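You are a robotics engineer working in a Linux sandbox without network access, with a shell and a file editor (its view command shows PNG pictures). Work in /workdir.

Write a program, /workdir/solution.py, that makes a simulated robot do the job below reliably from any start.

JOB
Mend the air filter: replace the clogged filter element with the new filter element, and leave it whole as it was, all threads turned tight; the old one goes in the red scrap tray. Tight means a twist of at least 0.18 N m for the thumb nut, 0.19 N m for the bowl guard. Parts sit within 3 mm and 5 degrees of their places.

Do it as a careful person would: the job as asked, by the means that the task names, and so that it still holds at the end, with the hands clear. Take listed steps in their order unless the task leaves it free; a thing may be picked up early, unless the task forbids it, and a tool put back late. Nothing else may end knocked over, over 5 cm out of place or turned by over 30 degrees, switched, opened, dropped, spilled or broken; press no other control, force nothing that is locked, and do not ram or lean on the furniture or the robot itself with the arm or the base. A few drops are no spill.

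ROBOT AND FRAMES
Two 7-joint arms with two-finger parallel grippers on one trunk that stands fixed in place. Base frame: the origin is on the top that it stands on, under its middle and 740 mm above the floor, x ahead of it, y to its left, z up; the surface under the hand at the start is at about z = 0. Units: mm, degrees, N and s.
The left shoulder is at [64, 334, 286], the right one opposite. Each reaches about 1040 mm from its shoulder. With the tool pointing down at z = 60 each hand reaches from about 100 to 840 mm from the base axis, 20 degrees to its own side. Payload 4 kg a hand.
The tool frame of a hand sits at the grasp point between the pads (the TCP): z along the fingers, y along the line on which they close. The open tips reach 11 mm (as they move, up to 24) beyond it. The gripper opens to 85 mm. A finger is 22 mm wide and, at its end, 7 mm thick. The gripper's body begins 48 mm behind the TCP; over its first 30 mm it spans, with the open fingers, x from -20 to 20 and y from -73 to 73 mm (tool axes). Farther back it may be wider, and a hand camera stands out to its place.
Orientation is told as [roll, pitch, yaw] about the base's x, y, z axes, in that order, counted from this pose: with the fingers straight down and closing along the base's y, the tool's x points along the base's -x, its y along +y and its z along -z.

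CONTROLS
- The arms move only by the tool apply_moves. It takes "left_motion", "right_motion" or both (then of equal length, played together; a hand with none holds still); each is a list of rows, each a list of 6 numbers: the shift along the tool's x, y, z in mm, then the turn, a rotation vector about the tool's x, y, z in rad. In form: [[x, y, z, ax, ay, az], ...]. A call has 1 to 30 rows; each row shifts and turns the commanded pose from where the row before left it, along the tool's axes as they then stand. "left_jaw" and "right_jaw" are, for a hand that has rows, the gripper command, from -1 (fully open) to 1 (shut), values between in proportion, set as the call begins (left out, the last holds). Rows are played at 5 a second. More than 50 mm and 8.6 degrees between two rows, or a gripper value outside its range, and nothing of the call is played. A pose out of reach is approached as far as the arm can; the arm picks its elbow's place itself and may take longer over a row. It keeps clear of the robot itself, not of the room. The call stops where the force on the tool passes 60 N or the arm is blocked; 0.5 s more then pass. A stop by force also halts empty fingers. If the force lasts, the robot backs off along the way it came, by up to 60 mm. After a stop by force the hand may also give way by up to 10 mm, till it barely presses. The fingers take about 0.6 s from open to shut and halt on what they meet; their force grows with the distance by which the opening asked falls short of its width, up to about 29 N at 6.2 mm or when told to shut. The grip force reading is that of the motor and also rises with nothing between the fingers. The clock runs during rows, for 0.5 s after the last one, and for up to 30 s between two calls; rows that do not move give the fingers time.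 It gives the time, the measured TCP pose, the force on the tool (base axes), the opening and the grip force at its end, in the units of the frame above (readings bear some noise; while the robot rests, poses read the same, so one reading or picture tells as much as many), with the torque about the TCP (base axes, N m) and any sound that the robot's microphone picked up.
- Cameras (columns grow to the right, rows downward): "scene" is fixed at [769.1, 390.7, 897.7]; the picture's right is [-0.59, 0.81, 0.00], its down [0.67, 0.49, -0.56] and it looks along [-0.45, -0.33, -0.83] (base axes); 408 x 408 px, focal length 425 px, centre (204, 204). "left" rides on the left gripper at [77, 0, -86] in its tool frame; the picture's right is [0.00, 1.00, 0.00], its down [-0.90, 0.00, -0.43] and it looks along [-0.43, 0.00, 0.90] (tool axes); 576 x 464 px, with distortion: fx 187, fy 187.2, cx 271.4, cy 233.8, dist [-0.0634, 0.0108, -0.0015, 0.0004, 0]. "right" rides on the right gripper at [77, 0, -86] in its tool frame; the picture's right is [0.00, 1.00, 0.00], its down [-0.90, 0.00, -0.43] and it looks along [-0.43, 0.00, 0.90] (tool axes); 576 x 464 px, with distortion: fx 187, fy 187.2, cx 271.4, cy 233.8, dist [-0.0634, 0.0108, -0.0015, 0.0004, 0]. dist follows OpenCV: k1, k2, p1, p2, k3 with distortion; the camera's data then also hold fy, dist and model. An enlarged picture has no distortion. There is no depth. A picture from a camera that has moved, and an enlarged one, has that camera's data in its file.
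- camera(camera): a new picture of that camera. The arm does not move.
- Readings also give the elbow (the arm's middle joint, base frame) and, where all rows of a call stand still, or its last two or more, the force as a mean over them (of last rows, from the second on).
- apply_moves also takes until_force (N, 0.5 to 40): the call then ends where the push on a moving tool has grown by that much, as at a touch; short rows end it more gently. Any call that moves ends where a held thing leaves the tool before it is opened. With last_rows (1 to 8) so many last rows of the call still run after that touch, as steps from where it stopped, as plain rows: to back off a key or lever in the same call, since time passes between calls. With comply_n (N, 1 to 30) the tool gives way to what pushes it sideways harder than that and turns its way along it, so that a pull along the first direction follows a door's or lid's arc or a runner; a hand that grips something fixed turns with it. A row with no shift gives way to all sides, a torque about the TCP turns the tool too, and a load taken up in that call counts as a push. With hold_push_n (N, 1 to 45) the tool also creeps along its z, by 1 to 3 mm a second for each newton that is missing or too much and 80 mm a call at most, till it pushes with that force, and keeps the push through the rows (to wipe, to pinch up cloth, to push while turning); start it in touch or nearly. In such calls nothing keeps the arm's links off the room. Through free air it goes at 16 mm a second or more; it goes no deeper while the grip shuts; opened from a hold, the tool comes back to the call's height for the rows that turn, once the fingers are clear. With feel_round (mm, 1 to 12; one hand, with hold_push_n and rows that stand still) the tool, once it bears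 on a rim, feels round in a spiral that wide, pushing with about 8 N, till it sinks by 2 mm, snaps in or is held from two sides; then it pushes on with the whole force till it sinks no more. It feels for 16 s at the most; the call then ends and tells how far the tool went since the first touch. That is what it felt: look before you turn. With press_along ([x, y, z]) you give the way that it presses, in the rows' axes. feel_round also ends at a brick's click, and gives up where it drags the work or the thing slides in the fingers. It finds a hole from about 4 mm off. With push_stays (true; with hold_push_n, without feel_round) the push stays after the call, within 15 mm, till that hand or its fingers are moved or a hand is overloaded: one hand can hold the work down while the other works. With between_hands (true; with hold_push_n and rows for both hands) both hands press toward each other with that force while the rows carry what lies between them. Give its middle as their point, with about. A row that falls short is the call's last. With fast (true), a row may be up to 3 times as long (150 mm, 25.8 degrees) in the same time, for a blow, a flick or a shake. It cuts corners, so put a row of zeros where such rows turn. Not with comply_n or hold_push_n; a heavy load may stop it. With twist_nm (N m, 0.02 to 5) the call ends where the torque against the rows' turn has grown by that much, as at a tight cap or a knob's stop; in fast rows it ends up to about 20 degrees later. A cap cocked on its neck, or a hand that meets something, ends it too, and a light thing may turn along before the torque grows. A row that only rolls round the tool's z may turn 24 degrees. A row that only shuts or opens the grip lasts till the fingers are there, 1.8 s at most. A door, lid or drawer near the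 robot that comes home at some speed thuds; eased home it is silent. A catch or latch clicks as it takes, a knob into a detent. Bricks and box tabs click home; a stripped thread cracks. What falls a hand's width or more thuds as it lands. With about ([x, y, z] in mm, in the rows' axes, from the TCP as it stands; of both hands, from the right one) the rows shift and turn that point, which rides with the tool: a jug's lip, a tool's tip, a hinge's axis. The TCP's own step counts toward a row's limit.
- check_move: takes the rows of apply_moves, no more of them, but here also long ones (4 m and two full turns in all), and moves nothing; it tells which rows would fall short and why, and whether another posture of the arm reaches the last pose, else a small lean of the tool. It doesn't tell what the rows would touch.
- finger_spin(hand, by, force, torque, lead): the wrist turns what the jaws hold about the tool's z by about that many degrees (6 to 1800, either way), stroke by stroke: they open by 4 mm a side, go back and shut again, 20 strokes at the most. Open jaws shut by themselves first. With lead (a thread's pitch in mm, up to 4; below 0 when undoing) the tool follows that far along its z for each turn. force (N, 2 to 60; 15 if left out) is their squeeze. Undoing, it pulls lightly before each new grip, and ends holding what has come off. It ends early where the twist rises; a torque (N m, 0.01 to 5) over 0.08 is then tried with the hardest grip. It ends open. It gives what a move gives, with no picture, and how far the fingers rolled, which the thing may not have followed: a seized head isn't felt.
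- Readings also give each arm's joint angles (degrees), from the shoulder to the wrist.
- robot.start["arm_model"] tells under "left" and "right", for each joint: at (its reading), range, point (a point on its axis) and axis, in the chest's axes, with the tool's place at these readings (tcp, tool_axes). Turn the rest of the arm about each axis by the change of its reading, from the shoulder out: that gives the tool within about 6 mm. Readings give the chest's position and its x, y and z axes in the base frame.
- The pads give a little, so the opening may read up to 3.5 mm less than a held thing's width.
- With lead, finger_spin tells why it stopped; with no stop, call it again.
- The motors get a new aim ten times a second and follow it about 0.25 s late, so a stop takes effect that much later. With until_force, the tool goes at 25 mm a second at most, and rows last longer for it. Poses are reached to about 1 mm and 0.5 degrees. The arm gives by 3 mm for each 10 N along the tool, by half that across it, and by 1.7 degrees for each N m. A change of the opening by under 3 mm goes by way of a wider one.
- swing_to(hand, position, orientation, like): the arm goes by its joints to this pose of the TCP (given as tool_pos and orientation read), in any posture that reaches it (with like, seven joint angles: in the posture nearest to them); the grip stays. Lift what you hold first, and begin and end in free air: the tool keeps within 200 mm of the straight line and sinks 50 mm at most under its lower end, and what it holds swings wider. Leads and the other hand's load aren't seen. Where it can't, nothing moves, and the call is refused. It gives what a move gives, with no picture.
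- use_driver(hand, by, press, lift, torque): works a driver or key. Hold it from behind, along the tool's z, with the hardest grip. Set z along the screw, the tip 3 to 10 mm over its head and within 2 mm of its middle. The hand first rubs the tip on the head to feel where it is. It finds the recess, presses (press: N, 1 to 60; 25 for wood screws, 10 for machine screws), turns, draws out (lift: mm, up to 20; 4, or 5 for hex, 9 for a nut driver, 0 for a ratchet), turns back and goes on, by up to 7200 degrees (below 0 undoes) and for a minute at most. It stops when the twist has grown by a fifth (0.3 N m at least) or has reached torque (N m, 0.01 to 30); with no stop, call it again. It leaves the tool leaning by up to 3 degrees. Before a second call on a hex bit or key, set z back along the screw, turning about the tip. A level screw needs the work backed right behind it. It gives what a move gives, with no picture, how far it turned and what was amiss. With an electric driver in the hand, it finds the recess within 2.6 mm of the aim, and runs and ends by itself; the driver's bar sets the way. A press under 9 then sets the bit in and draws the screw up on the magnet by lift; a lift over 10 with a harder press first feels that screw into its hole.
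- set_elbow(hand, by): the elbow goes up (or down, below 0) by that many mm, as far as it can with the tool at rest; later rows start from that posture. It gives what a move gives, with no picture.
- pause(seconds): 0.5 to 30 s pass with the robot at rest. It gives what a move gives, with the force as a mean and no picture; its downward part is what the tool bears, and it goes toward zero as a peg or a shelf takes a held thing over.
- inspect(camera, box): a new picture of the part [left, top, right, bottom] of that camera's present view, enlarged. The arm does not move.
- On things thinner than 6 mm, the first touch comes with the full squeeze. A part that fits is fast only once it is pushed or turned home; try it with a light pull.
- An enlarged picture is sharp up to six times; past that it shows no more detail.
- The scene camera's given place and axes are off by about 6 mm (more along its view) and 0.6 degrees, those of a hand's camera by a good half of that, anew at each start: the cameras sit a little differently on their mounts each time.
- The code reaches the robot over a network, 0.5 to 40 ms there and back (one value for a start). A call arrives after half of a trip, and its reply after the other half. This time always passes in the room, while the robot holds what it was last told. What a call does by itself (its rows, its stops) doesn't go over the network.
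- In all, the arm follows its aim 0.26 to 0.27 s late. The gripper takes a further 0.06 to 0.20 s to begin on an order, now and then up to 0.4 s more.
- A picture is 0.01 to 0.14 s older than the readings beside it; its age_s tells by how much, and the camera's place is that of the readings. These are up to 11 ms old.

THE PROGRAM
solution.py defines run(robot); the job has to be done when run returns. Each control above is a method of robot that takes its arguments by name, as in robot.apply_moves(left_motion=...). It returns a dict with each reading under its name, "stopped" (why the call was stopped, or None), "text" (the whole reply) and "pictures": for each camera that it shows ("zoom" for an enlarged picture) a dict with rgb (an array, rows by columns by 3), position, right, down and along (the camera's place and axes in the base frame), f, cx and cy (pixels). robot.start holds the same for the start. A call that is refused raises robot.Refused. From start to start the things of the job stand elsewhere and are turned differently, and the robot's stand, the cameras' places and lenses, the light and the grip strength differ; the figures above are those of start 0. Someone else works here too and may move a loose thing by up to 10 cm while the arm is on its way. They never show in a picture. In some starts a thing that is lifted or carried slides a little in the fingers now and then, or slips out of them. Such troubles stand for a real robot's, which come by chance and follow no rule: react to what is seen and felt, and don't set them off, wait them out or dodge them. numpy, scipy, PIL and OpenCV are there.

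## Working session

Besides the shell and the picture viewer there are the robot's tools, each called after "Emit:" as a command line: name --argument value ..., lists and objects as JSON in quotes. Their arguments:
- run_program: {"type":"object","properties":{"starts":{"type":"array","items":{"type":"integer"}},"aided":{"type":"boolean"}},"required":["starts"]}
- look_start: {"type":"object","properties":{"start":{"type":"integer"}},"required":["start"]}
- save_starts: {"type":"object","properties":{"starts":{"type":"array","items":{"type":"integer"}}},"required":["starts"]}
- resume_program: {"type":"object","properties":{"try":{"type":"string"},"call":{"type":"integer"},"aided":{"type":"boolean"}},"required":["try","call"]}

Start 0 reads:
clock: 0.0
left_tool_pos: [312.2, 210.0, 431.1]
left_orientation: [0.0, 0.0, 0.0]
left_ft_force: [0.7, -0.3, 0.2]
left_torque: [-0.01, 0.01, 0.03]
left_opening: 85.1
left_grip_force: 0.1
left_joint angles: [41.5, -5.1, 14.4, 88.5, 1.3, 96.5, 153.0]
left_elbow: [36.5, 357.1, 704.3]
right_tool_pos: [369.3, -72.0, 400.8]
right_orientation: [0.0, 0.0, 0.0]
right_ft_force: [0.1, 0.9, 0.1]
right_torque: [-0.01, -0.01, -0.01]
right_opening: 85.2
right_grip_force: 0.0
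right_joint angles: [39.0, 12.2, -0.9, 75.4, 0.2, 92.4, 140.1]
right_elbow: [130.5, -278.3, 696.3]
chest position: [0.0, -0.2, 285.8]
chest axes: [[1.0, -0.0004, 0.0], [0.0004, 1.0, 0.0], [0.0, 0.0, 1.0]]
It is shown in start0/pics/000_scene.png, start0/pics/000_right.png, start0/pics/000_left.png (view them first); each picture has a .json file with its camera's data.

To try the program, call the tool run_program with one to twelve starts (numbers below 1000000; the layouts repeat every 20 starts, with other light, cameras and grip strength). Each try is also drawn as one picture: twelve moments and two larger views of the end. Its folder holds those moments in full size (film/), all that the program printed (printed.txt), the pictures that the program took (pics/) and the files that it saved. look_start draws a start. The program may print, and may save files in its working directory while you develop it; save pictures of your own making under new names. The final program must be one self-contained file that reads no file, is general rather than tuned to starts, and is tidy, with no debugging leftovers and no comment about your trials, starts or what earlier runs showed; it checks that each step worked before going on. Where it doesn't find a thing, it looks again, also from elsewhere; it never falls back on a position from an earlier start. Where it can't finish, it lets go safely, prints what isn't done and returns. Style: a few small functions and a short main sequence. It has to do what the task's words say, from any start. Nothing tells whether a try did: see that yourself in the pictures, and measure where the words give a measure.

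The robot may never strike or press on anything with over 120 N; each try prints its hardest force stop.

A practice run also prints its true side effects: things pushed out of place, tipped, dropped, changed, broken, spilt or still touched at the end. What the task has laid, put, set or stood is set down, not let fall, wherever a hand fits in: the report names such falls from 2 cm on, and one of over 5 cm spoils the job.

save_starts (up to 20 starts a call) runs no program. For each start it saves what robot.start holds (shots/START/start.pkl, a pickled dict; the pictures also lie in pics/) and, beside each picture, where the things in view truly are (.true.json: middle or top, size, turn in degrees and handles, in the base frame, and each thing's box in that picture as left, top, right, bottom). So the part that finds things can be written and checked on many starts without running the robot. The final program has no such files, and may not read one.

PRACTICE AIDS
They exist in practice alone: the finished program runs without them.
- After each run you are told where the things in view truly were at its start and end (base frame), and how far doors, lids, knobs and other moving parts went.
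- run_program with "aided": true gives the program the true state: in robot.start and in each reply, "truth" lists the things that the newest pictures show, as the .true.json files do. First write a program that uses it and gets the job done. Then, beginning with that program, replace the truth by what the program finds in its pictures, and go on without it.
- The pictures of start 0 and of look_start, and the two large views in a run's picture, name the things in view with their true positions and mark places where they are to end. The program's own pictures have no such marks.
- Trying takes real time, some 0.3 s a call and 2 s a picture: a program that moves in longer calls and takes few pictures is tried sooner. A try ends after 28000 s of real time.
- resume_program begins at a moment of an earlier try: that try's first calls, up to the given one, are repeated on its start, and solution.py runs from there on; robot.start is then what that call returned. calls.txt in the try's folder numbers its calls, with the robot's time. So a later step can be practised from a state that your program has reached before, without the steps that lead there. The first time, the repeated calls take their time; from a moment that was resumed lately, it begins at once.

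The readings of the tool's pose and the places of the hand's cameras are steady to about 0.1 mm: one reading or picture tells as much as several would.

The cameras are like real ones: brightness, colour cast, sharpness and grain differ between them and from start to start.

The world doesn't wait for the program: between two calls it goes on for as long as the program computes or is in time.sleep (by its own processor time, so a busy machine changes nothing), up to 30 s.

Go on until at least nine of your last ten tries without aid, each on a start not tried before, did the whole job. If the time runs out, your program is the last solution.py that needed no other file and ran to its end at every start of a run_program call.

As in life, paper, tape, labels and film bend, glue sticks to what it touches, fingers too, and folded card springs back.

View /workdir/start0/pics/000_scene.png

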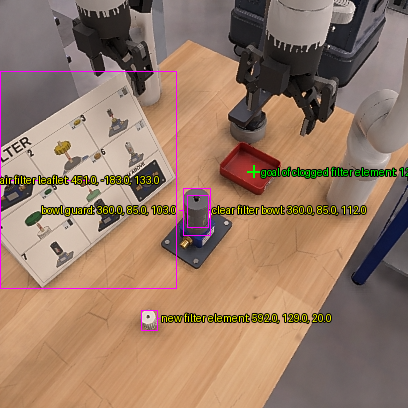

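View /workdir/start0/pics/000_right.png

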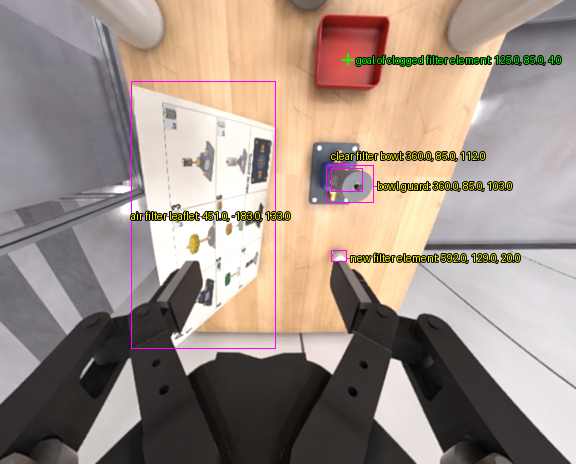

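View /workdir/start0/pics/000_left.png

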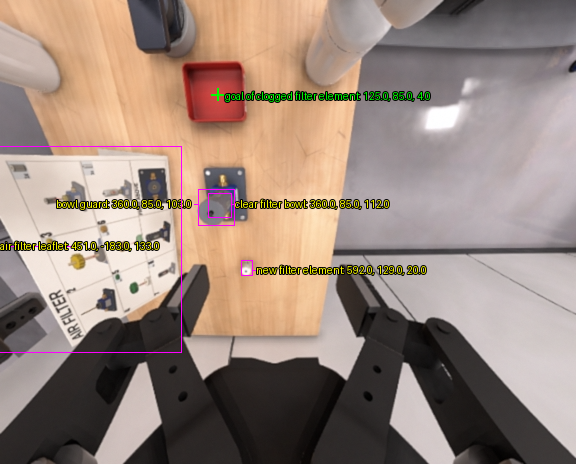

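```bash
cd /workdir; ls -laR . | head -50; for f in start0/pics/*.json; do echo $f; cat $f; echo; done; nproc; free -g
```

```text
.:
total 16
drwxr-xr-x  4 agent agent 4096 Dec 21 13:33 .
drwxr-xr-x 22 root  root  4096 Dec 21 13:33 ..
drwxr-xr-x  2 agent agent 4096 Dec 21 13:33 pics
drwxr-xr-x  3 agent agent 4096 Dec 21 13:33 start0

./pics:
total 8
drwxr-xr-x 2 agent agent 4096 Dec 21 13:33 .
drwxr-xr-x 4 agent agent 4096 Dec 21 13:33 ..

./start0:
total 12
drwxr-xr-x 3 agent agent 4096 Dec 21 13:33 .
drwxr-xr-x 4 agent agent 4096 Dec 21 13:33 ..
drwxr-xr-x 2 agent agent 4096 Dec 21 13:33 pics

./start0/pics:
total 912
drwxr-xr-x 2 agent agent   4096 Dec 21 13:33 .
drwxr-xr-x 3 agent agent   4096 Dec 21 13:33 ..
-rw-r--r-- 1 agent agent    273 Jan  1  1970 000_left.json
-rw-r--r-- 1 agent agent 323376 Jan  1  1970 000_left.png
-rw-r--r-- 1 agent agent    271 Jan  1  1970 000_right.json
-rw-r--r-- 1 agent agent 334124 Jan  1  1970 000_right.png
-rw-r--r-- 1 agent agent    193 Jan  1  1970 000_scene.json
-rw-r--r-- 1 agent agent 252584 Jan  1  1970 000_scene.png
start0/pics/000_left.json
{"position": [235.5, 210.5, 517.2], "right": [0.0025, 1.0, -0.0006], "down": [0.9034, -0.0021, 0.4287], "along": [0.4287, -0.0016, -0.9034], "f": 187.0, "cx": 271.4, "cy": 233.8, "fy": 187.2, "dist": [-0.0634, 0.0108, -0.0015, 0.0004, 0], "model": "radial", "age_s": 0.086}
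start0/pics/000_right.json
{"position": [292.8, -71.6, 487.3], "right": [0.003, 1.0, -0.0006], "down": [0.9034, -0.0025, 0.4289], "along": [0.4289, -0.0019, -0.9034], "f": 187.0, "cx": 271.4, "cy": 233.8, "fy": 187.2, "dist": [-0.0634, 0.0108, -0.0015, 0.0004, 0], "model": "radial", "age_s": 0.08}
start0/pics/000_scene.json
{"position": [769.1, 390.7, 897.7], "right": [-0.587, 0.8096, 0.0], "down": [0.6732, 0.4881, -0.5555], "along": [-0.4497, -0.326, -0.8315], "f": 425.0, "cx": 204.0, "cy": 204.0, "age_s": 0.083}
2
               total        used        free      shared  buff/cache   available
Mem:               3           0           3           0           0           3
Swap:              0           0           0
```

Emit:
save_starts --starts '[0,1,2,3,4,5,6,7,8,9,10,11,12,13,14,15,16,17,18,19]'

```text
shots/0: start.pkl, pics/000_scene.true.json, pics/000_right.true.json, pics/000_left.true.json
shots/1: start.pkl, pics/000_scene.true.json, pics/000_right.true.json, pics/000_left.true.json
shots/2: start.pkl, pics/000_scene.true.json, pics/000_right.true.json, pics/000_left.true.json
shots/3: start.pkl, pics/000_scene.true.json, pics/000_right.true.json, pics/000_left.true.json
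shots/4: start.pkl, pics/000_scene.true.json, pics/000_right.true.json, pics/000_left.true.json
shots/5: start.pkl, pics/000_scene.true.json, pics/000_right.true.json, pics/000_left.true.json
shots/6: start.pkl, pics/000_scene.true.json, pics/000_right.true.json, pics/000_left.true.json
shots/7: start.pkl, pics/000_scene.true.json, pics/000_right.true.json, pics/000_left.true.json
shots/8: start.pkl, pics/000_scene.true.json, pics/000_right.true.json, pics/000_left.true.json
shots/9: start.pkl, pics/000_scene.true.json, pics/000_right.true.json, pics/000_left.true.json
shots/10: start.pkl, pics/000_scene.true.json, pics/000_right.true.json, pics/000_left.true.json
shots/11: start.pkl, pics/000_scene.true.json, pics/000_right.true.json, pics/000_left.true.json
shots/12: start.pkl, pics/000_scene.true.json, pics/000_right.true.json, pics/000_left.true.json
shots/13: start.pkl, pics/000_scene.true.json, pics/000_right.true.json, pics/000_left.true.json
shots/14: start.pkl, pics/000_scene.true.json, pics/000_right.true.json, pics/000_left.true.json
shots/15: start.pkl, pics/000_scene.true.json, pics/000_right.true.json, pics/000_left.true.json
shots/16: start.pkl, pics/000_scene.true.json, pics/000_right.true.json, pics/000_left.true.json
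shots/17: start.pkl, pics/000_scene.true.json, pics/000_right.true.json, pics/000_left.true.json
shots/18: start.pkl, pics/000_scene.true.json, pics/000_right.true.json, pics/000_left.true.json
shots/19: start.pkl, pics/000_scene.true.json, pics/000_right.true.json, pics/000_left.true.json
```

```bash
cd /workdir; ls -R shots | head -30; cat shots/0/pics/*.true.json; python3 -c "
import pickle
d=pickle.load(open('shots/0/start.pkl','rb'))
for k,v in d.items():
    if k!='pictures': print(k, repr(v)[:2500])
print({k:list(v) for k,v in d['pictures'].items()})
"; python3 -V; python3 -c "import cv2,scipy,numpy;print(cv2.__version__,scipy.__version__,numpy.__version__)"
```

```text
shots:
0
1
10
11
12
13
14
15
16
17
18
19
2
3
4
5
6
7
8
9

shots/0:
pics
start.pkl

shots/0/pics:
000_left.json
000_left.png
000_left.true.json
{"time_s": 0.0, "things": [{"name": "new filter element", "centre": [592.0, 129.0, 20.0], "size": [30.0, 30.0, 40.0], "yaw": -157.0, "tilt": 0, "foot_top_z": [0.0, 40.0], "box": [241, 260, 252, 275]}, {"name": "clear filter bowl", "centre": [360.0, 85.0, 112.0], "size": [48.0, 48.0, 103.0], "yaw": 180.0, "tilt": 0, "foot_top_z": [60.0, 163.0], "box": [208, 193, 231, 217]}, {"name": "bowl guard", "centre": [360.0, 85.0, 103.0], "size": [56.0, 56.0, 105.0], "yaw": 180.0, "tilt": 0, "foot_top_z": [51.0, 155.0], "box": [198, 189, 234, 225]}, {"name": "scrap", "top": [125.0, 85.0, 4.0], "size": [104.0, 124.0], "yaw": 180.0}, {"name": "air filter leaflet", "centre": [451.0, -183.0, 133.0], "size": [420.0, 193.0, 265.0], "yaw": 173.0, "tilt": 0, "foot_top_z": [0.0, 265.0], "box": [-36, 146, 181, 352]}]}{"time_s": 0.0, "things": [{"name": "new filter element", "centre": [592.0, 129.0, 20.0], "size": [30.0, 30.0, 40.0], "yaw": -157.0, "tilt": 0, "foot_top_z": [0.0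, 40.0], "box": [331, 250, 346, 261]}, {"name": "clear filter bowl", "centre": [360.0, 85.0, 112.0], "size": [48.0, 48.0, 103.0], "yaw": 180.0, "tilt": 0, "foot_top_z": [60.0, 163.0], "box": [331, 168, 362, 191]}, {"name": "bowl guard", "centre": [360.0, 85.0, 103.0], "size": [56.0, 56.0, 105.0], "yaw": 180.0, "tilt": 0, "foot_top_z": [51.0, 155.0], "box": [326, 165, 373, 202]}, {"name": "scrap", "top": [125.0, 85.0, 4.0], "size": [104.0, 124.0], "yaw": 180.0}, {"name": "air filter leaflet", "centre": [451.0, -183.0, 133.0], "size": [420.0, 193.0, 265.0], "yaw": 173.0, "tilt": 0, "foot_top_z": [0.0, 265.0], "box": [131, 81, 275, 348]}]}{"time_s": 0.0, "things": [{"name": "new filter element", "centre": [592.0, 129.0, 20.0], "size": [30.0, 30.0, 40.0], "yaw": -157.0, "tilt": 0, "foot_top_z": [0.0, 40.0], "box": [141, 310, 157, 330]}, {"name": "clear filter bowl", "centre": [360.0, 85.0, 112.0], "size": [48.0, 48.0, 103.0], "yaw": 180.0, "tilt": 0, "foot_top_z": [60.0, 163.0], "box": [187, 195, 208, 227]}, {"name": "bowl guard", "centre": [360.0, 85.0, 103.0], "size": [56.0, 56.0, 105.0], "yaw": 180.0, "tilt": 0, "foot_top_z": [51.0, 155.0], "box": [183, 188, 210, 235]}, {"name": "scrap", "top": [125.0, 85.0, 4.0], "size": [104.0, 124.0], "yaw": 180.0}, {"name": "air filter leaflet", "centre": [451.0, -183.0, 133.0], "size": [420.0, 193.0, 265.0], "yaw": 173.0, "tilt": 0, "foot_top_z": [0.0, 265.0], "box": [0, 71, 176, 288]}]}stopped None
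text 'clock: 0.0\nleft_tool_pos: [312.2, 210.0, 431.1]\nleft_orientation: [0.0, 0.0, 0.0]\nleft_ft_force: [0.7, -0.3, 0.2]\nleft_torque: [-0.01, 0.01, 0.03]\nleft_opening: 85.1\nleft_grip_force: 0.1\nleft_joint angles: [41.5, -5.1, 14.4, 88.5, 1.3, 96.5, 153.0]\nleft_elbow: [36.5, 357.1, 704.3]\nright_tool_pos: [369.3, -72.0, 400.8]\nright_orientation: [0.0, 0.0, 0.0]\nright_ft_force: [0.1, 0.9, 0.1]\nright_torque: [-0.01, -0.01, -0.01]\nright_opening: 85.2\nright_grip_force: 0.0\nright_joint angles: [39.0, 12.2, -0.9, 75.4, 0.2, 92.4, 140.1]\nright_elbow: [130.5, -278.3, 696.3]\nchest position: [0.0, -0.2, 285.8]\nchest axes: [[1.0, -0.0004, 0.0], [0.0004, 1.0, 0.0], [0.0, 0.0, 1.0]]'
clock 0.0
left_tool_pos [312.2, 210.0, 431.1]
left_orientation [0.0, 0.0, 0.0]
left_ft_force [0.7, -0.3, 0.2]
left_torque [-0.01, 0.01, 0.03]
left_opening 85.1
left_grip_force 0.1
left_joint angles [41.5, -5.1, 14.4, 88.5, 1.3, 96.5, 153.0]
left_elbow [36.5, 357.1, 704.3]
right_tool_pos [369.3, -72.0, 400.8]
right_orientation [0.0, 0.0, 0.0]
right_ft_force [0.1, 0.9, 0.1]
right_torque [-0.01, -0.01, -0.01]
right_opening 85.2
right_grip_force 0.0
right_joint angles [39.0, 12.2, -0.9, 75.4, 0.2, 92.4, 140.1]
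right_elbow [130.5, -278.3, 696.3]
chest position [0.0, -0.2, 285.8]
chest axes [[1.0, -0.0004, 0.0], [0.0004, 1.0, 0.0], [0.0, 0.0, 1.0]]
arm_model {'left': {'at': [41.51, -5.11, 14.42, 88.46, 1.28, 96.5, 153.02], 'range': [[-175.0, 175.0], [-126.0, 126.0], [-175.0, 175.0], [2.0, 145.0], [-175.0, 175.0], [-117.0, 117.0], [-175.0, 175.0]], 'point': [[60.0, 330.0, -128.3], [63.6, 334.0, 0.0], [53.8, 351.2, 209.6], [36.8, 358.0, 419.3], [218.4, 258.3, 443.0], [312.1, 210.3, 455.0], [312.0, 210.2, 287.5]], 'axis': [[0.0, 0.0, -1.0], [0.6628, 0.7488, 0.0], [-0.0667, 0.0591, 0.996], [0.4562, 0.8896, -0.0222], [0.8853, -0.4511, 0.1131], [0.454, 0.891, 0.0001], [-0.0001, 0.0001, -1.0]], 'slides': [False, False, False, False, False, False, False], 'tcp': [312.0, 210.2, 145.5], 'tool_axes': [[-1.0, 0.0003, 0.0001], [0.0003, 1.0, 0.0001], [-0.0001, 0.0001, -1.0]]}, 'right': {'at': [39.0, 12.19, -0.86, 75.4, 0.18, 92.41, 140.15], 'range': [[-175.0, 175.0], [-126.0, 126.0], [-175.0, 175.0], [2.0, 145.0], [-175.0, 175.0], [-117.0, 117.0], [-175.0, 175.0]], 'point': [[60.0, -330.0, -128.3], [63.4, -334.2, 0.0], [101.9, -311.2, 205.7], [132.3, -278.3, 411.3], [288.2, -140.1, 420.1], [369.3, -72.1, 424.6], [369.2, -72.0, 257.1]], 'axis': [[0.0, 0.0, 1.0], [-0.6293, 0.7771, 0.0], [-0.1641, -0.1329, -0.9775], [-0.6406, 0.7679, 0.0032], [-0.7673, -0.6399, -0.042], [-0.6405, 0.7679, 0.0001], [0.0, -0.0001, 1.0]], 'slides': [False, False, False, False, False, False, False], 'tcp': [369.2, -72.0, 115.1], 'tool_axes': [[-1.0, 0.0004, 0.0], [0.0004, 1.0, 0.0001], [0.0, 0.0001, -1.0]]}}
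{'scene': ['position', 'right', 'down', 'along', 'f', 'cx', 'cy', 'age_s', 'rgb'], 'right': ['position', 'right', 'down', 'along', 'f', 'cx', 'cy', 'fy', 'dist', 'model', 'age_s', 'rgb'], 'left': ['position', 'right', 'down', 'along', 'f', 'cx', 'cy', 'fy', 'dist', 'model', 'age_s', 'rgb']}
Python 3.13.15
4.12.0 1.16.1 2.3.5
```

```bash
cd /workdir; cat > sheet.py <<'E'
import sys
from PIL import Image
def sheet(files,out,cols,scale=1):
    ims=[Image.open(f).convert('RGB') for f in files]
    w=int(max(i.width for i in ims)*scale);h=int(max(i.height for i in ims)*scale)
    S=Image.new('RGB',(w*cols,h*((len(ims)+cols-1)//cols)))
    for k,i in enumerate(ims):
        S.paste(i.resize((int(i.width*scale),int(i.height*scale)),Image.LANCZOS),(k%cols*w,k//cols*h))
    S.save(out)
if __name__=='__main__':
    sheet(sys.argv[4:],sys.argv[1],int(sys.argv[2]),float(sys.argv[3]))
E
mkdir -p v; python3 sheet.py v/scenes.png 5 1 $(for i in $(seq 0 19); do echo shots/$i/pics/000_scene.png; done)
python3 - <<'E'
import json,pickle
for i in range(20):
    d=pickle.load(open(f'shots/{i}/start.pkl','rb'))
    T={}
    for c in ['scene','left','right']:
        for t in json.load(open(f'shots/{i}/pics/000_{c}.true.json'))['things']: T[t['name']]=t
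    print(i,d['left_tool_pos'],d['right_tool_pos'],d['left_orientation'],d['right_orientation'],d['pictures']['scene']['position'],d['chest position'])
    for n,t in T.items(): print('    ',n,t.get('centre',t.get('top')),t['size'],t['yaw'],t.get('foot_top_z'))
E
```

```text
0 [312.2, 210.0, 431.1] [369.3, -72.0, 400.8] [0.0, 0.0, 0.0] [0.0, 0.0, 0.0] [769.1 390.7 897.7] [0.0, -0.2, 285.8]
     new filter element [592.0, 129.0, 20.0] [30.0, 30.0, 40.0] -157.0 [0.0, 40.0]
     clear filter bowl [360.0, 85.0, 112.0] [48.0, 48.0, 103.0] 180.0 [60.0, 163.0]
     bowl guard [360.0, 85.0, 103.0] [56.0, 56.0, 105.0] 180.0 [51.0, 155.0]
     scrap [125.0, 85.0, 4.0] [104.0, 124.0] 180.0 None
     air filter leaflet [451.0, -183.0, 133.0] [420.0, 193.0, 265.0] 173.0 [0.0, 265.0]
1 [422.1, 343.0, 380.6] [457.0, -51.4, 387.8] [0.0, -0.1, 0.0] [0.0, 0.0, -0.1] [836.3 420.3 847.8] [0.1, 0.1, 285.6]
     swirl ring [410.0, 85.0, 71.0] [36.0, 36.0, 10.0] 180.0 [66.0, 76.0]
     new filter element [514.0, 148.0, 20.0] [30.0, 30.0, 40.0] -135.0 [0.0, 40.0]
     clear filter bowl [410.0, 85.0, 112.0] [48.0, 48.0, 103.0] 180.0 [60.0, 163.0]
     bowl guard [410.0, 85.0, 103.0] [56.0, 56.0, 105.0] 180.0 [51.0, 155.0]
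     clogged filter element [410.0, 85.0, 96.0] [30.0, 30.0, 40.0] 180.0 [76.0, 116.0]
     scrap [175.0, 85.0, 4.0] [104.0, 124.0] 180.0 None
     air filter leaflet [459.0, -184.0, 133.0] [420.0, 193.0, 265.0] 172.0 [0.0, 265.0]
2 [296.1, 231.7, 445.7] [366.1, -86.4, 355.6] [0.0, 0.0, 0.0] [0.0, 0.0, -0.1] [938.1 214.2 900.7] [-0.0, 0.1, 285.6]
     new filter element [753.0, 27.0, 20.0] [30.0, 30.0, 40.0] -36.0 [0.0, 40.0]
     clear filter bowl [460.0, 85.0, 112.0] [48.0, 48.0, 103.0] 180.0 [60.0, 163.0]
     bowl guard [460.0, 85.0, 103.0] [56.0, 56.0, 105.0] 180.0 [51.0, 155.0]
     clogged filter element [460.0, 85.0, 96.0] [30.0, 30.0, 40.0] 180.0 [76.0, 116.0]
     scrap [225.0, 85.0, 4.0] [104.0, 124.0] 180.0 None
     air filter leaflet [471.0, -215.0, 133.0] [420.0, 193.0, 265.0] 164.0 [0.0, 265.0]
     red scrap tray [225.0, 85.0, 18.0] [110.0, 130.0, 35.0] 180.0 [0.0, 35.0]
3 [367.4, 81.0, 404.1] [392.8, -239.1, 375.3] [0.0, 0.0, 0.0] [0.0, 0.0, 0.0] [ 979.3 -651.8 1083. ] [0.1, -0.0, 285.8]
     new filter element [238.0, -51.0, 20.0] [30.0, 30.0, 40.0] 165.0 [0.0, 40.0]
     clear filter bowl [390.0, -85.0, 112.0] [48.0, 48.0, 103.0] 0.0 [60.0, 163.0]
     bowl guard [390.0, -85.0, 103.0] [56.0, 56.0, 105.0] 0.0 [51.0, 155.0]
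     scrap [625.0, -85.0, 4.0] [104.0, 124.0] 0.0 None
     air filter leaflet [405.0, 122.0, 133.0] [420.0, 193.0, 265.0] 0.0 [0.0, 265.0]
4 [454.2, 71.1, 414.1] [321.6, -195.4, 392.7] [0.0, 0.0, 0.0] [0.0, 0.0, 0.0] [ 982.6 -390.6  742.3] [-0.1, 0.0, 286.0]
     swirl ring [390.0, -85.0, 71.0] [36.0, 36.0, 10.0] 0.0 [66.0, 76.0]
     new filter element [231.0, -124.0, 20.0] [30.0, 30.0, 40.0] -126.0 [0.0, 40.0]
     clear filter bowl [390.0, -85.0, 112.0] [48.0, 48.0, 103.0] 0.0 [60.0, 163.0]
     bowl guard [390.0, -85.0, 103.0] [56.0, 56.0, 105.0] 0.0 [51.0, 155.0]
     clogged filter element [390.0, -85.0, 96.0] [30.0, 30.0, 40.0] 0.0 [76.0, 116.0]
     scrap [625.0, -85.0, 4.0] [104.0, 124.0] 0.0 None
     air filter leaflet [452.0, 146.0, 133.0] [420.0, 193.0, 265.0] 8.0 [0.0, 265.0]
5 [364.8, 92.2, 372.3] [404.6, -218.7, 393.6] [0.0, 0.0, 0.0] [0.1, -0.1, 0.0] [ 661.4 -258.4  997. ] [-0.1, -0.0, 285.7]
     new filter element [272.0, -11.0, 20.0] [30.0, 30.0, 40.0] -74.0 [0.0, 40.0]
     clear filter bowl [390.0, -85.0, 112.0] [48.0, 48.0, 103.0] 0.0 [60.0, 163.0]
     bowl guard [390.0, -85.0, 103.0] [56.0, 56.0, 105.0] 0.0 [51.0, 155.0]
     scrap [625.0, -85.0, 4.0] [104.0, 124.0] 0.0 None
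     air filter leaflet [506.0, 203.0, 133.0] [420.0, 193.0, 265.0] 10.0 [0.0, 265.0]
6 [315.3, 205.2, 428.9] [452.2, -82.0, 353.3] [0.0, 0.0, 0.0] [0.0, 0.0, 0.0] [830.2 294.3 890. ] [0.1, 0.1, 285.7]
     swirl ring [410.0, 85.0, 71.0] [36.0, 36.0, 10.0] 180.0 [66.0, 76.0]
     new filter element [630.0, 171.0, 20.0] [30.0, 30.0, 40.0] -171.0 [0.0, 40.0]
     clear filter bowl [410.0, 85.0, 112.0] [48.0, 48.0, 103.0] 180.0 [60.0, 163.0]
     bowl guard [410.0, 85.0, 103.0] [56.0, 56.0, 105.0] 180.0 [51.0, 155.0]
     clogged filter element [410.0, 85.0, 96.0] [30.0, 30.0, 40.0] 180.0 [76.0, 116.0]
     scrap [175.0, 85.0, 4.0] [104.0, 124.0] 180.0 None
     air filter leaflet [436.0, -215.0, 133.0] [420.0, 193.0, 265.0] 164.0 [0.0, 265.0]
7 [303.2, 222.8, 430.2] [456.4, -56.0, 378.8] [0.0, 0.0, -0.1] [0.0, 0.0, 0.0] [845.5 276.1 871.9] [-0.0, 0.0, 285.7]
     new filter element [502.0, -1.0, 20.0] [30.0, 30.0, 40.0] -58.0 [0.0, 40.0]
     clear filter bowl [410.0, 85.0, 112.0] [48.0, 48.0, 103.0] 180.0 [60.0, 163.0]
     bowl guard [410.0, 85.0, 103.0] [56.0, 56.0, 105.0] 180.0 [51.0, 155.0]
     scrap [175.0, 85.0, 4.0] [104.0, 124.0] 180.0 None
     air filter leaflet [427.0, -215.0, 133.0] [420.0, 193.0, 265.0] 171.0 [0.0, 265.0]
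8 [369.2, 71.8, 348.1] [456.0, -296.0, 340.2] [0.0, 0.0, 0.0] [0.0, -0.1, 0.0] [ 938.3 -265.4  832.8] [0.0, -0.0, 285.7]
     swirl ring [390.0, -85.0, 71.0] [36.0, 36.0, 10.0] 0.0 [66.0, 76.0]
     new filter element [127.0, 41.0, 20.0] [30.0, 30.0, 40.0] -35.0 [0.0, 40.0]
     clear filter bowl [390.0, -85.0, 112.0] [48.0, 48.0, 103.0] 0.0 [60.0, 163.0]
     bowl guard [390.0, -85.0, 103.0] [56.0, 56.0, 105.0] 0.0 [51.0, 155.0]
     clogged filter element [390.0, -85.0, 96.0] [30.0, 30.0, 40.0] 0.0 [76.0, 116.0]
     scrap [625.0, -85.0, 4.0] [104.0, 124.0] 0.0 None
     air filter leaflet [485.0, 156.0, 133.0] [420.0, 193.0, 265.0] 10.0 [0.0, 265.0]
     red scrap tray [625.0, -85.0, 18.0] [110.0, 130.0, 35.0] 0.0 [0.0, 35.0]
9 [359.1, 111.9, 420.9] [461.7, -287.2, 353.8] [0.0, 0.0, 0.0] [0.0, -0.1, 0.0] [1109.  -733.9  928.2] [-0.0, -0.2, 285.7]
     swirl ring [390.0, -85.0, 71.0] [36.0, 36.0, 10.0] 0.0 [66.0, 76.0]
     new filter element [346.0, -211.0, 20.0] [30.0, 30.0, 40.0] 102.0 [0.0, 40.0]
     clear filter bowl [390.0, -85.0, 112.0] [48.0, 48.0, 103.0] 0.0 [60.0, 163.0]
     bowl guard [390.0, -85.0, 103.0] [56.0, 56.0, 105.0] 0.0 [51.0, 155.0]
     clogged filter element [390.0, -85.0, 96.0] [30.0, 30.0, 40.0] 0.0 [76.0, 116.0]
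     scrap [625.0, -85.0, 4.0] [104.0, 124.0] 0.0 None
     air filter leaflet [475.0, 122.0, 133.0] [420.0, 193.0, 265.0] 1.0 [0.0, 265.0]
     red scrap tray [625.0, -85.0, 18.0] [110.0, 130.0, 35.0] 0.0 [0.0, 35.0]
10 [364.0, 94.2, 382.9] [380.1, -259.3, 375.9] [-0.1, 0.0, 0.0] [0.0, -0.1, -0.1] [ 960.9 -312.9  786.6] [-0.1, 0.0, 285.7]
     swirl ring [390.0, -85.0, 71.0] [36.0, 36.0, 10.0] 0.0 [66.0, 76.0]
     new filter element [247.0, -148.0, 20.0] [30.0, 30.0, 40.0] -114.0 [0.0, 40.0]
     clear filter bowl [390.0, -85.0, 112.0] [48.0, 48.0, 103.0] 0.0 [60.0, 163.0]
     bowl guard [390.0, -85.0, 103.0] [56.0, 56.0, 105.0] 0.0 [51.0, 155.0]
     clogged filter element [390.0, -85.0, 96.0] [30.0, 30.0, 40.0] 0.0 [76.0, 116.0]
     scrap [625.0, -85.0, 4.0] [104.0, 124.0] 0.0 None
     air filter leaflet [473.0, 140.0, 133.0] [420.0, 193.0, 265.0] 8.0 [0.0, 265.0]
11 [370.7, 63.9, 410.3] [374.8, -266.7, 390.0] [-0.1, 0.0, 0.0] [0.0, -0.1, 0.0] [  62.7 -423.5  830.1] [0.0, -0.2, 285.8]
     swirl ring [390.0, -85.0, 71.0] [36.0, 36.0, 10.0] 0.0 [66.0, 76.0]
     new filter element [248.0, -207.0, 20.0] [30.0, 30.0, 40.0] -176.0 [0.0, 40.0]
     clear filter bowl [390.0, -85.0, 112.0] [48.0, 48.0, 103.0] 0.0 [60.0, 163.0]
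     bowl guard [390.0, -85.0, 103.0] [56.0, 56.0, 105.0] 0.0 [51.0, 155.0]
     scrap [625.0, -85.0, 4.0] [104.0, 124.0] 0.0 None
     air filter leaflet [462.0, 174.0, 133.0] [420.0, 193.0, 265.0] 12.0 [0.0, 265.0]
12 [360.3, 108.3, 389.8] [307.0, -217.4, 430.1] [0.0, 0.0, 0.0] [0.0, 0.0, 0.0] [1078.1 -672.7 1017.2] [-0.0, -0.0, 285.7]
     new filter element [353.0, -7.0, 20.0] [30.0, 30.0, 40.0] -55.0 [0.0, 40.0]
     clear filter bowl [390.0, -85.0, 112.0] [48.0, 48.0, 103.0] 0.0 [60.0, 163.0]
     bowl guard [390.0, -85.0, 103.0] [56.0, 56.0, 105.0] 0.0 [51.0, 155.0]
     clogged filter element [390.0, -85.0, 96.0] [30.0, 30.0, 40.0] 0.0 [76.0, 116.0]
     scrap [625.0, -85.0, 4.0] [104.0, 124.0] 0.0 None
     air filter leaflet [505.0, 206.0, 133.0] [420.0, 193.0, 265.0] 1.0 [0.0, 265.0]
13 [312.1, 209.8, 408.2] [456.4, -56.1, 397.2] [0.0, 0.0, 0.0] [0.1, 0.0, -0.1] [925.9 432.9 863.3] [0.2, 0.1, 285.9]
     swirl ring [460.0, 85.0, 71.0] [36.0, 36.0, 10.0] 180.0 [66.0, 76.0]
     new filter element [742.0, 31.0, 20.0] [30.0, 30.0, 40.0] -35.0 [0.0, 40.0]
     clear filter bowl [460.0, 85.0, 112.0] [48.0, 48.0, 103.0] 180.0 [60.0, 163.0]
     bowl guard [460.0, 85.0, 103.0] [56.0, 56.0, 105.0] 180.0 [51.0, 155.0]
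     clogged filter element [460.0, 85.0, 96.0] [30.0, 30.0, 40.0] 180.0 [76.0, 116.0]
     scrap [225.0, 85.0, 4.0] [104.0, 124.0] 180.0 None
     air filter leaflet [383.0, -103.0, 133.0] [420.0, 193.0, 265.0] 178.0 [0.0, 265.0]
     red scrap tray [225.0, 85.0, 18.0] [110.0, 130.0, 35.0] 180.0 [0.0, 35.0]
14 [356.9, 118.5, 378.9] [402.2, -223.0, 357.3] [0.0, 0.0, 0.0] [0.0, 0.0, 0.0] [ 848.4 -933.7  892.2] [0.0, -0.1, 285.9]
     new filter element [192.0, -73.0, 20.0] [30.0, 30.0, 40.0] -35.0 [0.0, 40.0]
     clear filter bowl [390.0, -85.0, 112.0] [48.0, 48.0, 103.0] 0.0 [60.0, 163.0]
     bowl guard [390.0, -85.0, 103.0] [56.0, 56.0, 105.0] 0.0 [51.0, 155.0]
     clogged filter element [390.0, -85.0, 96.0] [30.0, 30.0, 40.0] 0.0 [76.0, 116.0]
     scrap [625.0, -85.0, 4.0] [104.0, 124.0] 0.0 None
     air filter leaflet [431.0, 148.0, 133.0] [420.0, 193.0, 265.0] -17.0 [0.0, 265.0]
     red scrap tray [625.0, -85.0, 18.0] [110.0, 130.0, 35.0] 0.0 [0.0, 35.0]
15 [453.6, 354.5, 362.7] [458.1, -39.2, 366.7] [0.0, -0.1, 0.0] [0.0, 0.0, 0.0] [-211.6  302.3  813.1] [-0.0, -0.0, 285.7]
     swirl ring [410.0, 85.0, 71.0] [36.0, 36.0, 10.0] 180.0 [66.0, 76.0]
     new filter element [368.0, 230.0, 20.0] [30.0, 30.0, 40.0] 76.0 [0.0, 40.0]
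     clear filter bowl [410.0, 85.0, 112.0] [48.0, 48.0, 103.0] 180.0 [60.0, 163.0]
     bowl guard [410.0, 85.0, 103.0] [56.0, 56.0, 105.0] 180.0 [51.0, 155.0]
     clogged filter element [410.0, 85.0, 96.0] [30.0, 30.0, 40.0] 180.0 [76.0, 116.0]
     scrap [175.0, 85.0, 4.0] [104.0, 124.0] 180.0 None
     air filter leaflet [339.0, -220.0, 133.0] [420.0, 193.0, 265.0] 178.0 [0.0, 265.0]
16 [453.7, 73.4, 401.8] [404.5, -218.6, 392.1] [0.0, -0.1, 0.0] [0.1, -0.1, 0.0] [1818.8 -729.2  560.3] [0.3, 0.1, 285.8]
     new filter element [348.0, -224.0, 20.0] [30.0, 30.0, 40.0] -32.0 [0.0, 40.0]
     clear filter bowl [390.0, -85.0, 112.0] [48.0, 48.0, 103.0] 0.0 [60.0, 163.0]
     bowl guard [390.0, -85.0, 103.0] [56.0, 56.0, 105.0] 0.0 [51.0, 155.0]
     clogged filter element [390.0, -85.0, 96.0] [30.0, 30.0, 40.0] 0.0 [76.0, 116.0]
     scrap [625.0, -85.0, 4.0] [104.0, 124.0] 0.0 None
     air filter leaflet [337.0, 106.0, 133.0] [420.0, 193.0, 265.0] 3.0 [0.0, 265.0]
17 [358.7, 113.0, 372.9] [367.8, -276.5, 396.0] [0.0, 0.0, 0.0] [0.0, -0.1, 0.0] [1304.1 -454.3  974.1] [0.2, 0.0, 285.8]
     new filter element [312.0, 10.0, 20.0] [30.0, 30.0, 40.0] 176.0 [0.0, 40.0]
     clear filter bowl [390.0, -85.0, 112.0] [48.0, 48.0, 103.0] 0.0 [60.0, 163.0]
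     bowl guard [390.0, -85.0, 103.0] [56.0, 56.0, 105.0] 0.0 [51.0, 155.0]
     clogged filter element [390.0, -85.0, 96.0] [30.0, 30.0, 40.0] 0.0 [76.0, 116.0]
     scrap [625.0, -85.0, 4.0] [104.0, 124.0] 0.0 None
     air filter leaflet [527.0, 242.0, 133.0] [420.0, 193.0, 265.0] 7.0 [0.0, 265.0]
18 [441.7, 127.3, 345.2] [329.5, -181.4, 447.2] [0.0, 0.0, 0.0] [0.0, 0.0, 0.0] [1165.6 -920.7  530.6] [0.0, -0.1, 285.7]
     swirl ring [390.0, -85.0, 71.0] [36.0, 36.0, 10.0] 0.0 [66.0, 76.0]
     new filter element [173.0, -121.0, 20.0] [30.0, 30.0, 40.0] 160.0 [0.0, 40.0]
     clear filter bowl [390.0, -85.0, 112.0] [48.0, 48.0, 103.0] 0.0 [60.0, 163.0]
     bowl guard [390.0, -85.0, 103.0] [56.0, 56.0, 105.0] 0.0 [51.0, 155.0]
     clogged filter element [390.0, -85.0, 96.0] [30.0, 30.0, 40.0] 0.0 [76.0, 116.0]
     scrap [625.0, -85.0, 4.0] [104.0, 124.0] 0.0 None
     air filter leaflet [444.0, 156.0, 133.0] [420.0, 193.0, 265.0] -8.0 [0.0, 265.0]
     red scrap tray [625.0, -85.0, 18.0] [110.0, 130.0, 35.0] 0.0 [0.0, 35.0]
19 [366.9, 82.7, 383.1] [369.6, -274.0, 341.8] [0.0, 0.0, 0.0] [0.0, -0.1, 0.0] [1017.2 -475.7  622.1] [0.2, -0.1, 285.8]
     swirl ring [390.0, -85.0, 71.0] [36.0, 36.0, 10.0] 0.0 [66.0, 76.0]
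     new filter element [178.0, -152.0, 20.0] [30.0, 30.0, 40.0] 22.0 [0.0, 40.0]
     clear filter bowl [390.0, -85.0, 112.0] [48.0, 48.0, 103.0] 0.0 [60.0, 163.0]
     bowl guard [390.0, -85.0, 103.0] [56.0, 56.0, 105.0] 0.0 [51.0, 155.0]
     clogged filter element [390.0, -85.0, 96.0] [30.0, 30.0, 40.0] 0.0 [76.0, 116.0]
     scrap [625.0, -85.0, 4.0] [104.0, 124.0] 0.0 None
     air filter leaflet [403.0, 174.0, 133.0] [420.0, 193.0, 265.0] 10.0 [0.0, 265.0]
```

View /workdir/v/scenes.png

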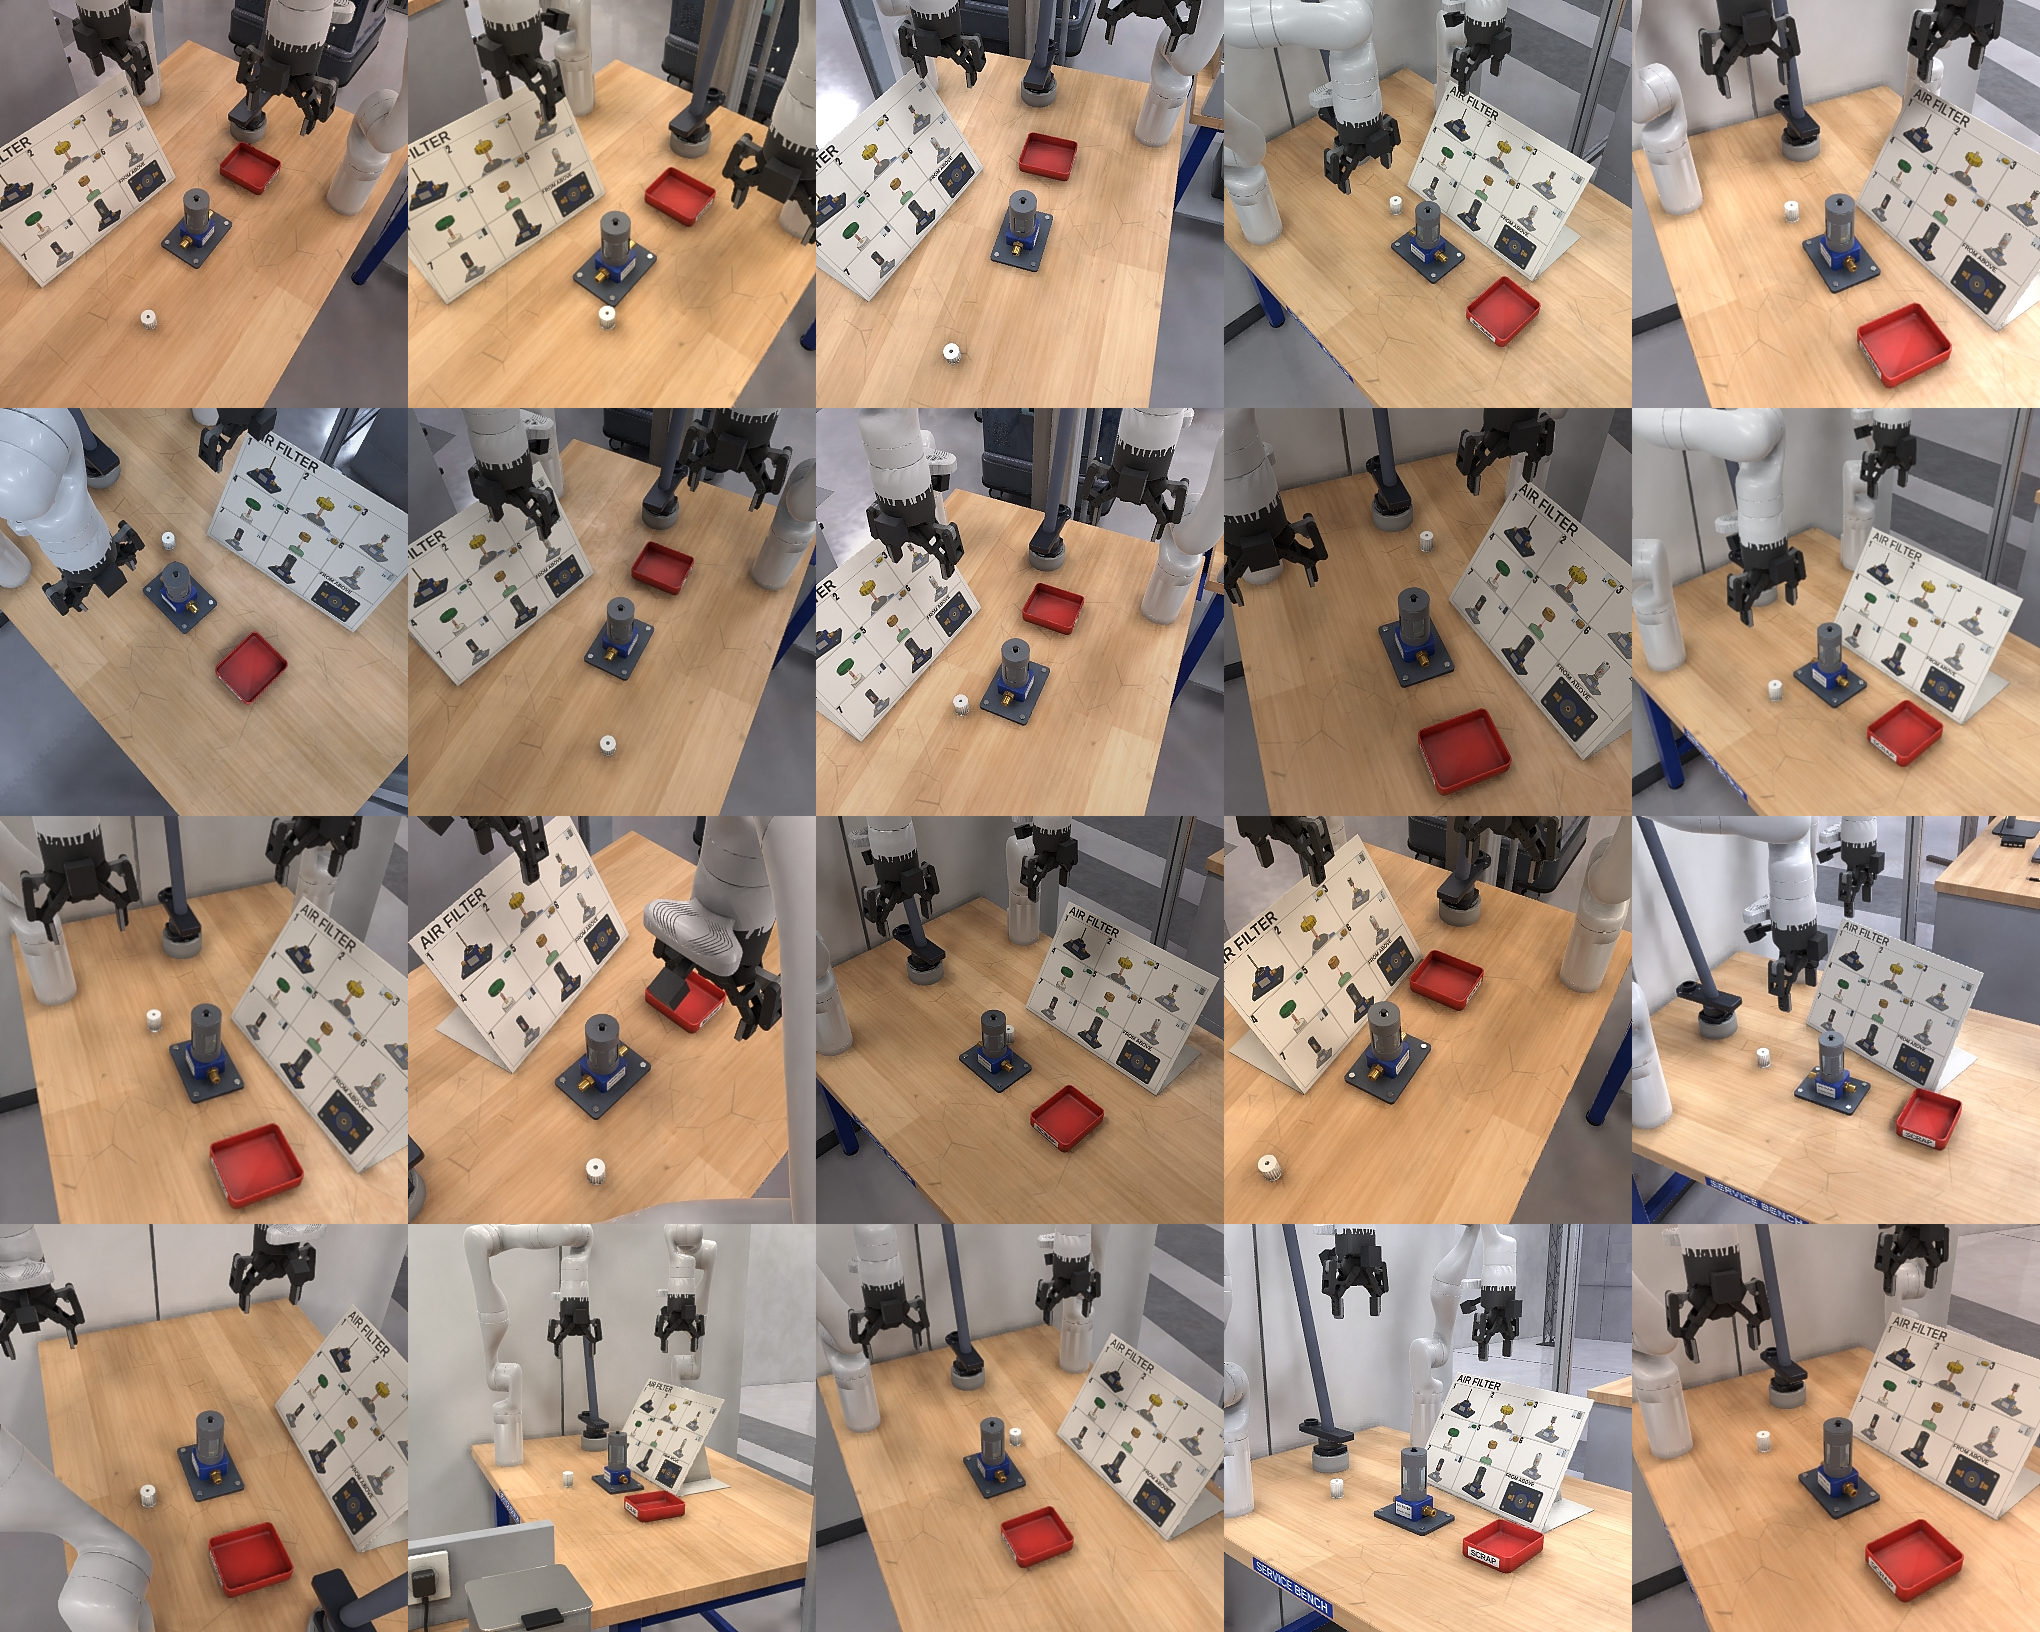

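```bash
cd /workdir; cat > lib0.py <<'E'
import numpy as np
from scipy.spatial.transform import Rotation as Rot
from PIL import Image
R0=np.diag([-1.,1,-1])
def Rof(o): return Rot.from_euler('xyz',o,degrees=True).as_matrix()@R0
class H:
    def __init__(s,robot,hand):
        s.r=robot;s.h=hand;s.last=robot.start
    @property
    def p(s): return np.array(s.last[s.h+'_tool_pos'])
    @property
    def R(s): return Rof(s.last[s.h+'_orientation'])
    def go(s,p,R=None,jaw=None,step=40,**kw):
        p0,Ra=s.p,s.R
        if R is None:R=Ra
        p=np.array(p,float)
        rv=Rot.from_matrix(Ra.T@R).as_rotvec()
        n=int(max(1,np.ceil(np.linalg.norm(p-p0)/step),np.ceil(np.degrees(np.linalg.norm(rv))/8)))
        rows=[];Rc=Ra
        for i in range(n):
            rows.append([*(Rc.T@(p-p0)/n),*(rv/n)]);Rc=Rc@Rot.from_rotvec(rv/n).as_matrix()
        for i in range(0,n,30):
            a={s.h+'_motion':[list(map(float,r)) for r in rows[i:i+30]]}
            if jaw is not None:a[s.h+'_jaw']=jaw
            s.last=s.r.apply_moves(**a,**kw)
        return s.last
def save(r,name):
    for k,p in r['pictures'].items(): Image.fromarray(p['rgb']).save(f'{name}_{k}.png')
E
cat > solution.py <<'E'
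import sys; sys.path.insert(0,'/workdir')
from lib0 import *
def run(robot):
    print(robot.start['truth'])
    h=H(robot,'right')
    # look at leaflet (at y=122) from the -y side
    R=Rof([55,0,0])@Rot.from_euler('z',90,degrees=True).as_matrix()
    print(R)
    r=robot.inspect(camera='scene',box=[240,100,408,320])
    print(r['text'], list(r), {k:(v['rgb'].shape,[ (a,b) for a,b in v.items() if a!='rgb']) for k,v in r['pictures'].items()})
    for b in ([255,135,325,205],[305,145,375,215],[338,170,408,240],[235,175,305,245],[290,195,360,265],[330,215,400,285],[150,200,250,300]):
        robot.inspect(camera='scene',box=b)
    r=h.go([390,-200,300],Rof([0,0,90]))
    print(r['text'],list(r['pictures']))
    r=robot.camera(camera='right')
    print(r['text'],list(r['pictures']))
    robot.inspect(camera='right',box=[130,180,430,400])
E
```

```text
(no output)
```

Emit:
run_program --starts '[9]' --aided true

```text
start 9: the program ran to its end; ended at 3 s after 11 calls; force stops 0; side effects: none; picture: runs/002_start9/film.png
truly, at the start (base frame, mm): swirl ring middle [390.0, -85.0, 71.0], turned 0.0 degrees; new filter element middle [346.0, -211.0, 20.0], turned 102.0 degrees; clear filter bowl middle [390.0, -85.0, 112.0], turned 0.0 degrees; bowl guard middle [390.0, -85.0, 103.0], turned 0.0 degrees; clogged filter element middle [390.0, -85.0, 96.0], turned 0.0 degrees; scrap top [625.0, -85.0, 4.0], turned 0.0 degrees; air filter leaflet middle [475.0, 122.0, 133.0], turned 1.0 degrees; red scrap tray middle [625.0, -85.0, 18.0], turned 0.0 degrees
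truly, at the end (base frame, mm): swirl ring middle [390.0, -85.0, 71.0], turned 0.0 degrees; new filter element middle [346.0, -211.0, 20.0], turned 102.0 degrees; clear filter bowl middle [390.0, -85.0, 112.0], turned 0.0 degrees; thumb nut middle [390.0, -85.0, 135.0], turned 0.0 degrees; bowl guard middle [390.0, -85.0, 103.0], turned 0.0 degrees; clogged filter element middle [390.0, -85.0, 96.0], turned 0.0 degrees; scrap top [625.0, -85.0, 4.0], turned 0.0 degrees; air filter leaflet middle [475.0, 122.0, 133.0], turned 1.0 degrees; red scrap tray middle [625.0, -85.0, 18.0], turned 0.0 degrees
[{'name': 'swirl ring', 'centre': [390.0, -85.0, 71.0], 'size': [36.0, 36.0, 10.0], 'yaw': 0.0, 'tilt': 0, 'foot_top_z': [66.0, 76.0]}, {'name': 'new filter element', 'centre': [346.0, -211.0, 20.0], 'size': [30.0, 30.0, 40.0], 'yaw': 102.0, 'tilt': 0, 'foot_top_z': [0.0, 40.0]}, {'name': 'clear filter bowl', 'centre': [390.0, -85.0, 112.0], 'size': [48.0, 48.0, 103.0], 'yaw': 0.0, 'tilt': 0, 'foot_top_z': [60.0, 163.0]}, {'name': 'bowl guard', 'centre': [390.0, -85.0, 103.0], 'size': [56.0, 56.0, 105.0], 'yaw': 0.0, 'tilt': 0, 'foot_top_z': [51.0, 155.0]}, {'name': 'clogged filter element', 'centre': [390.0, -85.0, 96.0], 'size': [30.0, 30.0, 40.0], 'yaw': 0.0, 'tilt': 0, 'foot_top_z': [76.0, 116.0]}, {'name': 'scrap', 'top': [625.0, -85.0, 4.0], 'size': [104.0, 124.0], 'yaw': 0.0}, {'name': 'air filter leaflet', 'centre': [475.0, 122.0, 133.0], 'size': [420.0, 193.0, 265.0], 'yaw': 1.0, 'tilt': 0, 'foot_top_z': [0.0, 265.0]}, {'name': 'red scrap tray', 'centre': [625.0, -85.0, 18.0], 'size': [110.0, 130.0, 35.0], 'yaw': 0.0, 'tilt': 0, 'foot_top_z': [0.0, 35.0]}]
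[[-2.22044605e-16  1.00000000e+00  0.00000000e+00]
 [ 5.73576436e-01  1.27359553e-16  8.19152044e-01]
 [ 8.19152044e-01  1.81888292e-16 -5.73576436e-01]]
1.85 times; it has an f, cx and cy of its own ['stopped', 'text', '1.85 times; it has an f, cx and cy of its own', 'truth', 'pictures'] {'zoom': ((408, 408, 3), [('position', array([1109. , -733.9,  928.2])), ('right', array([0.6793, 0.7339, 0.    ])), ('down', array([ 0.4481, -0.4147, -0.792 ])), ('along', array([-0.5812,  0.538 , -0.6105])), ('f', 1039.4), ('cx', 29.7), ('cy', 192.9), ('age_s', 0.025)])}
clock: 3.3
left_tool_pos: [359.0, 111.9, 420.9]
left_orientation: [0.0, 0.0, 0.0]
left_ft_force: [-0.4, -0.5, 0.2]
left_torque: [-0.03, 0.01, -0.02]
left_opening: 85.0
left_grip_force: 0.0
left_joint angles: [34.1, 7.8, -2.2, 77.1, 0.3, 95.0, 143.8]
left_elbow: [107.6, 300.6, 702.7]
right_tool_pos: [389.5, -200.5, 299.3]
right_orientation: [0.1, -0.1, 89.8]
right_ft_force: [0.4, -0.3, 0.6]
right_torque: [0.07, 0.04, 0.01]
right_opening: 85.2
right_grip_force: 0.1
right_joint angles: [-20.0, 66.5, -125.3, 98.7, 57.5, 117.6, 175.3]
right_elbow: [417.3, -474.2, 458.1]
right joints allow a turn about the tool's z of: [360.0, 0.0]
chest position: [-0.0, -0.2, 285.7]
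chest axes: [[1.0, 0.0, 0.0], [0.0, 1.0, 0.0], [0.0, 0.0, 1.0]] []
taken ['right']
```

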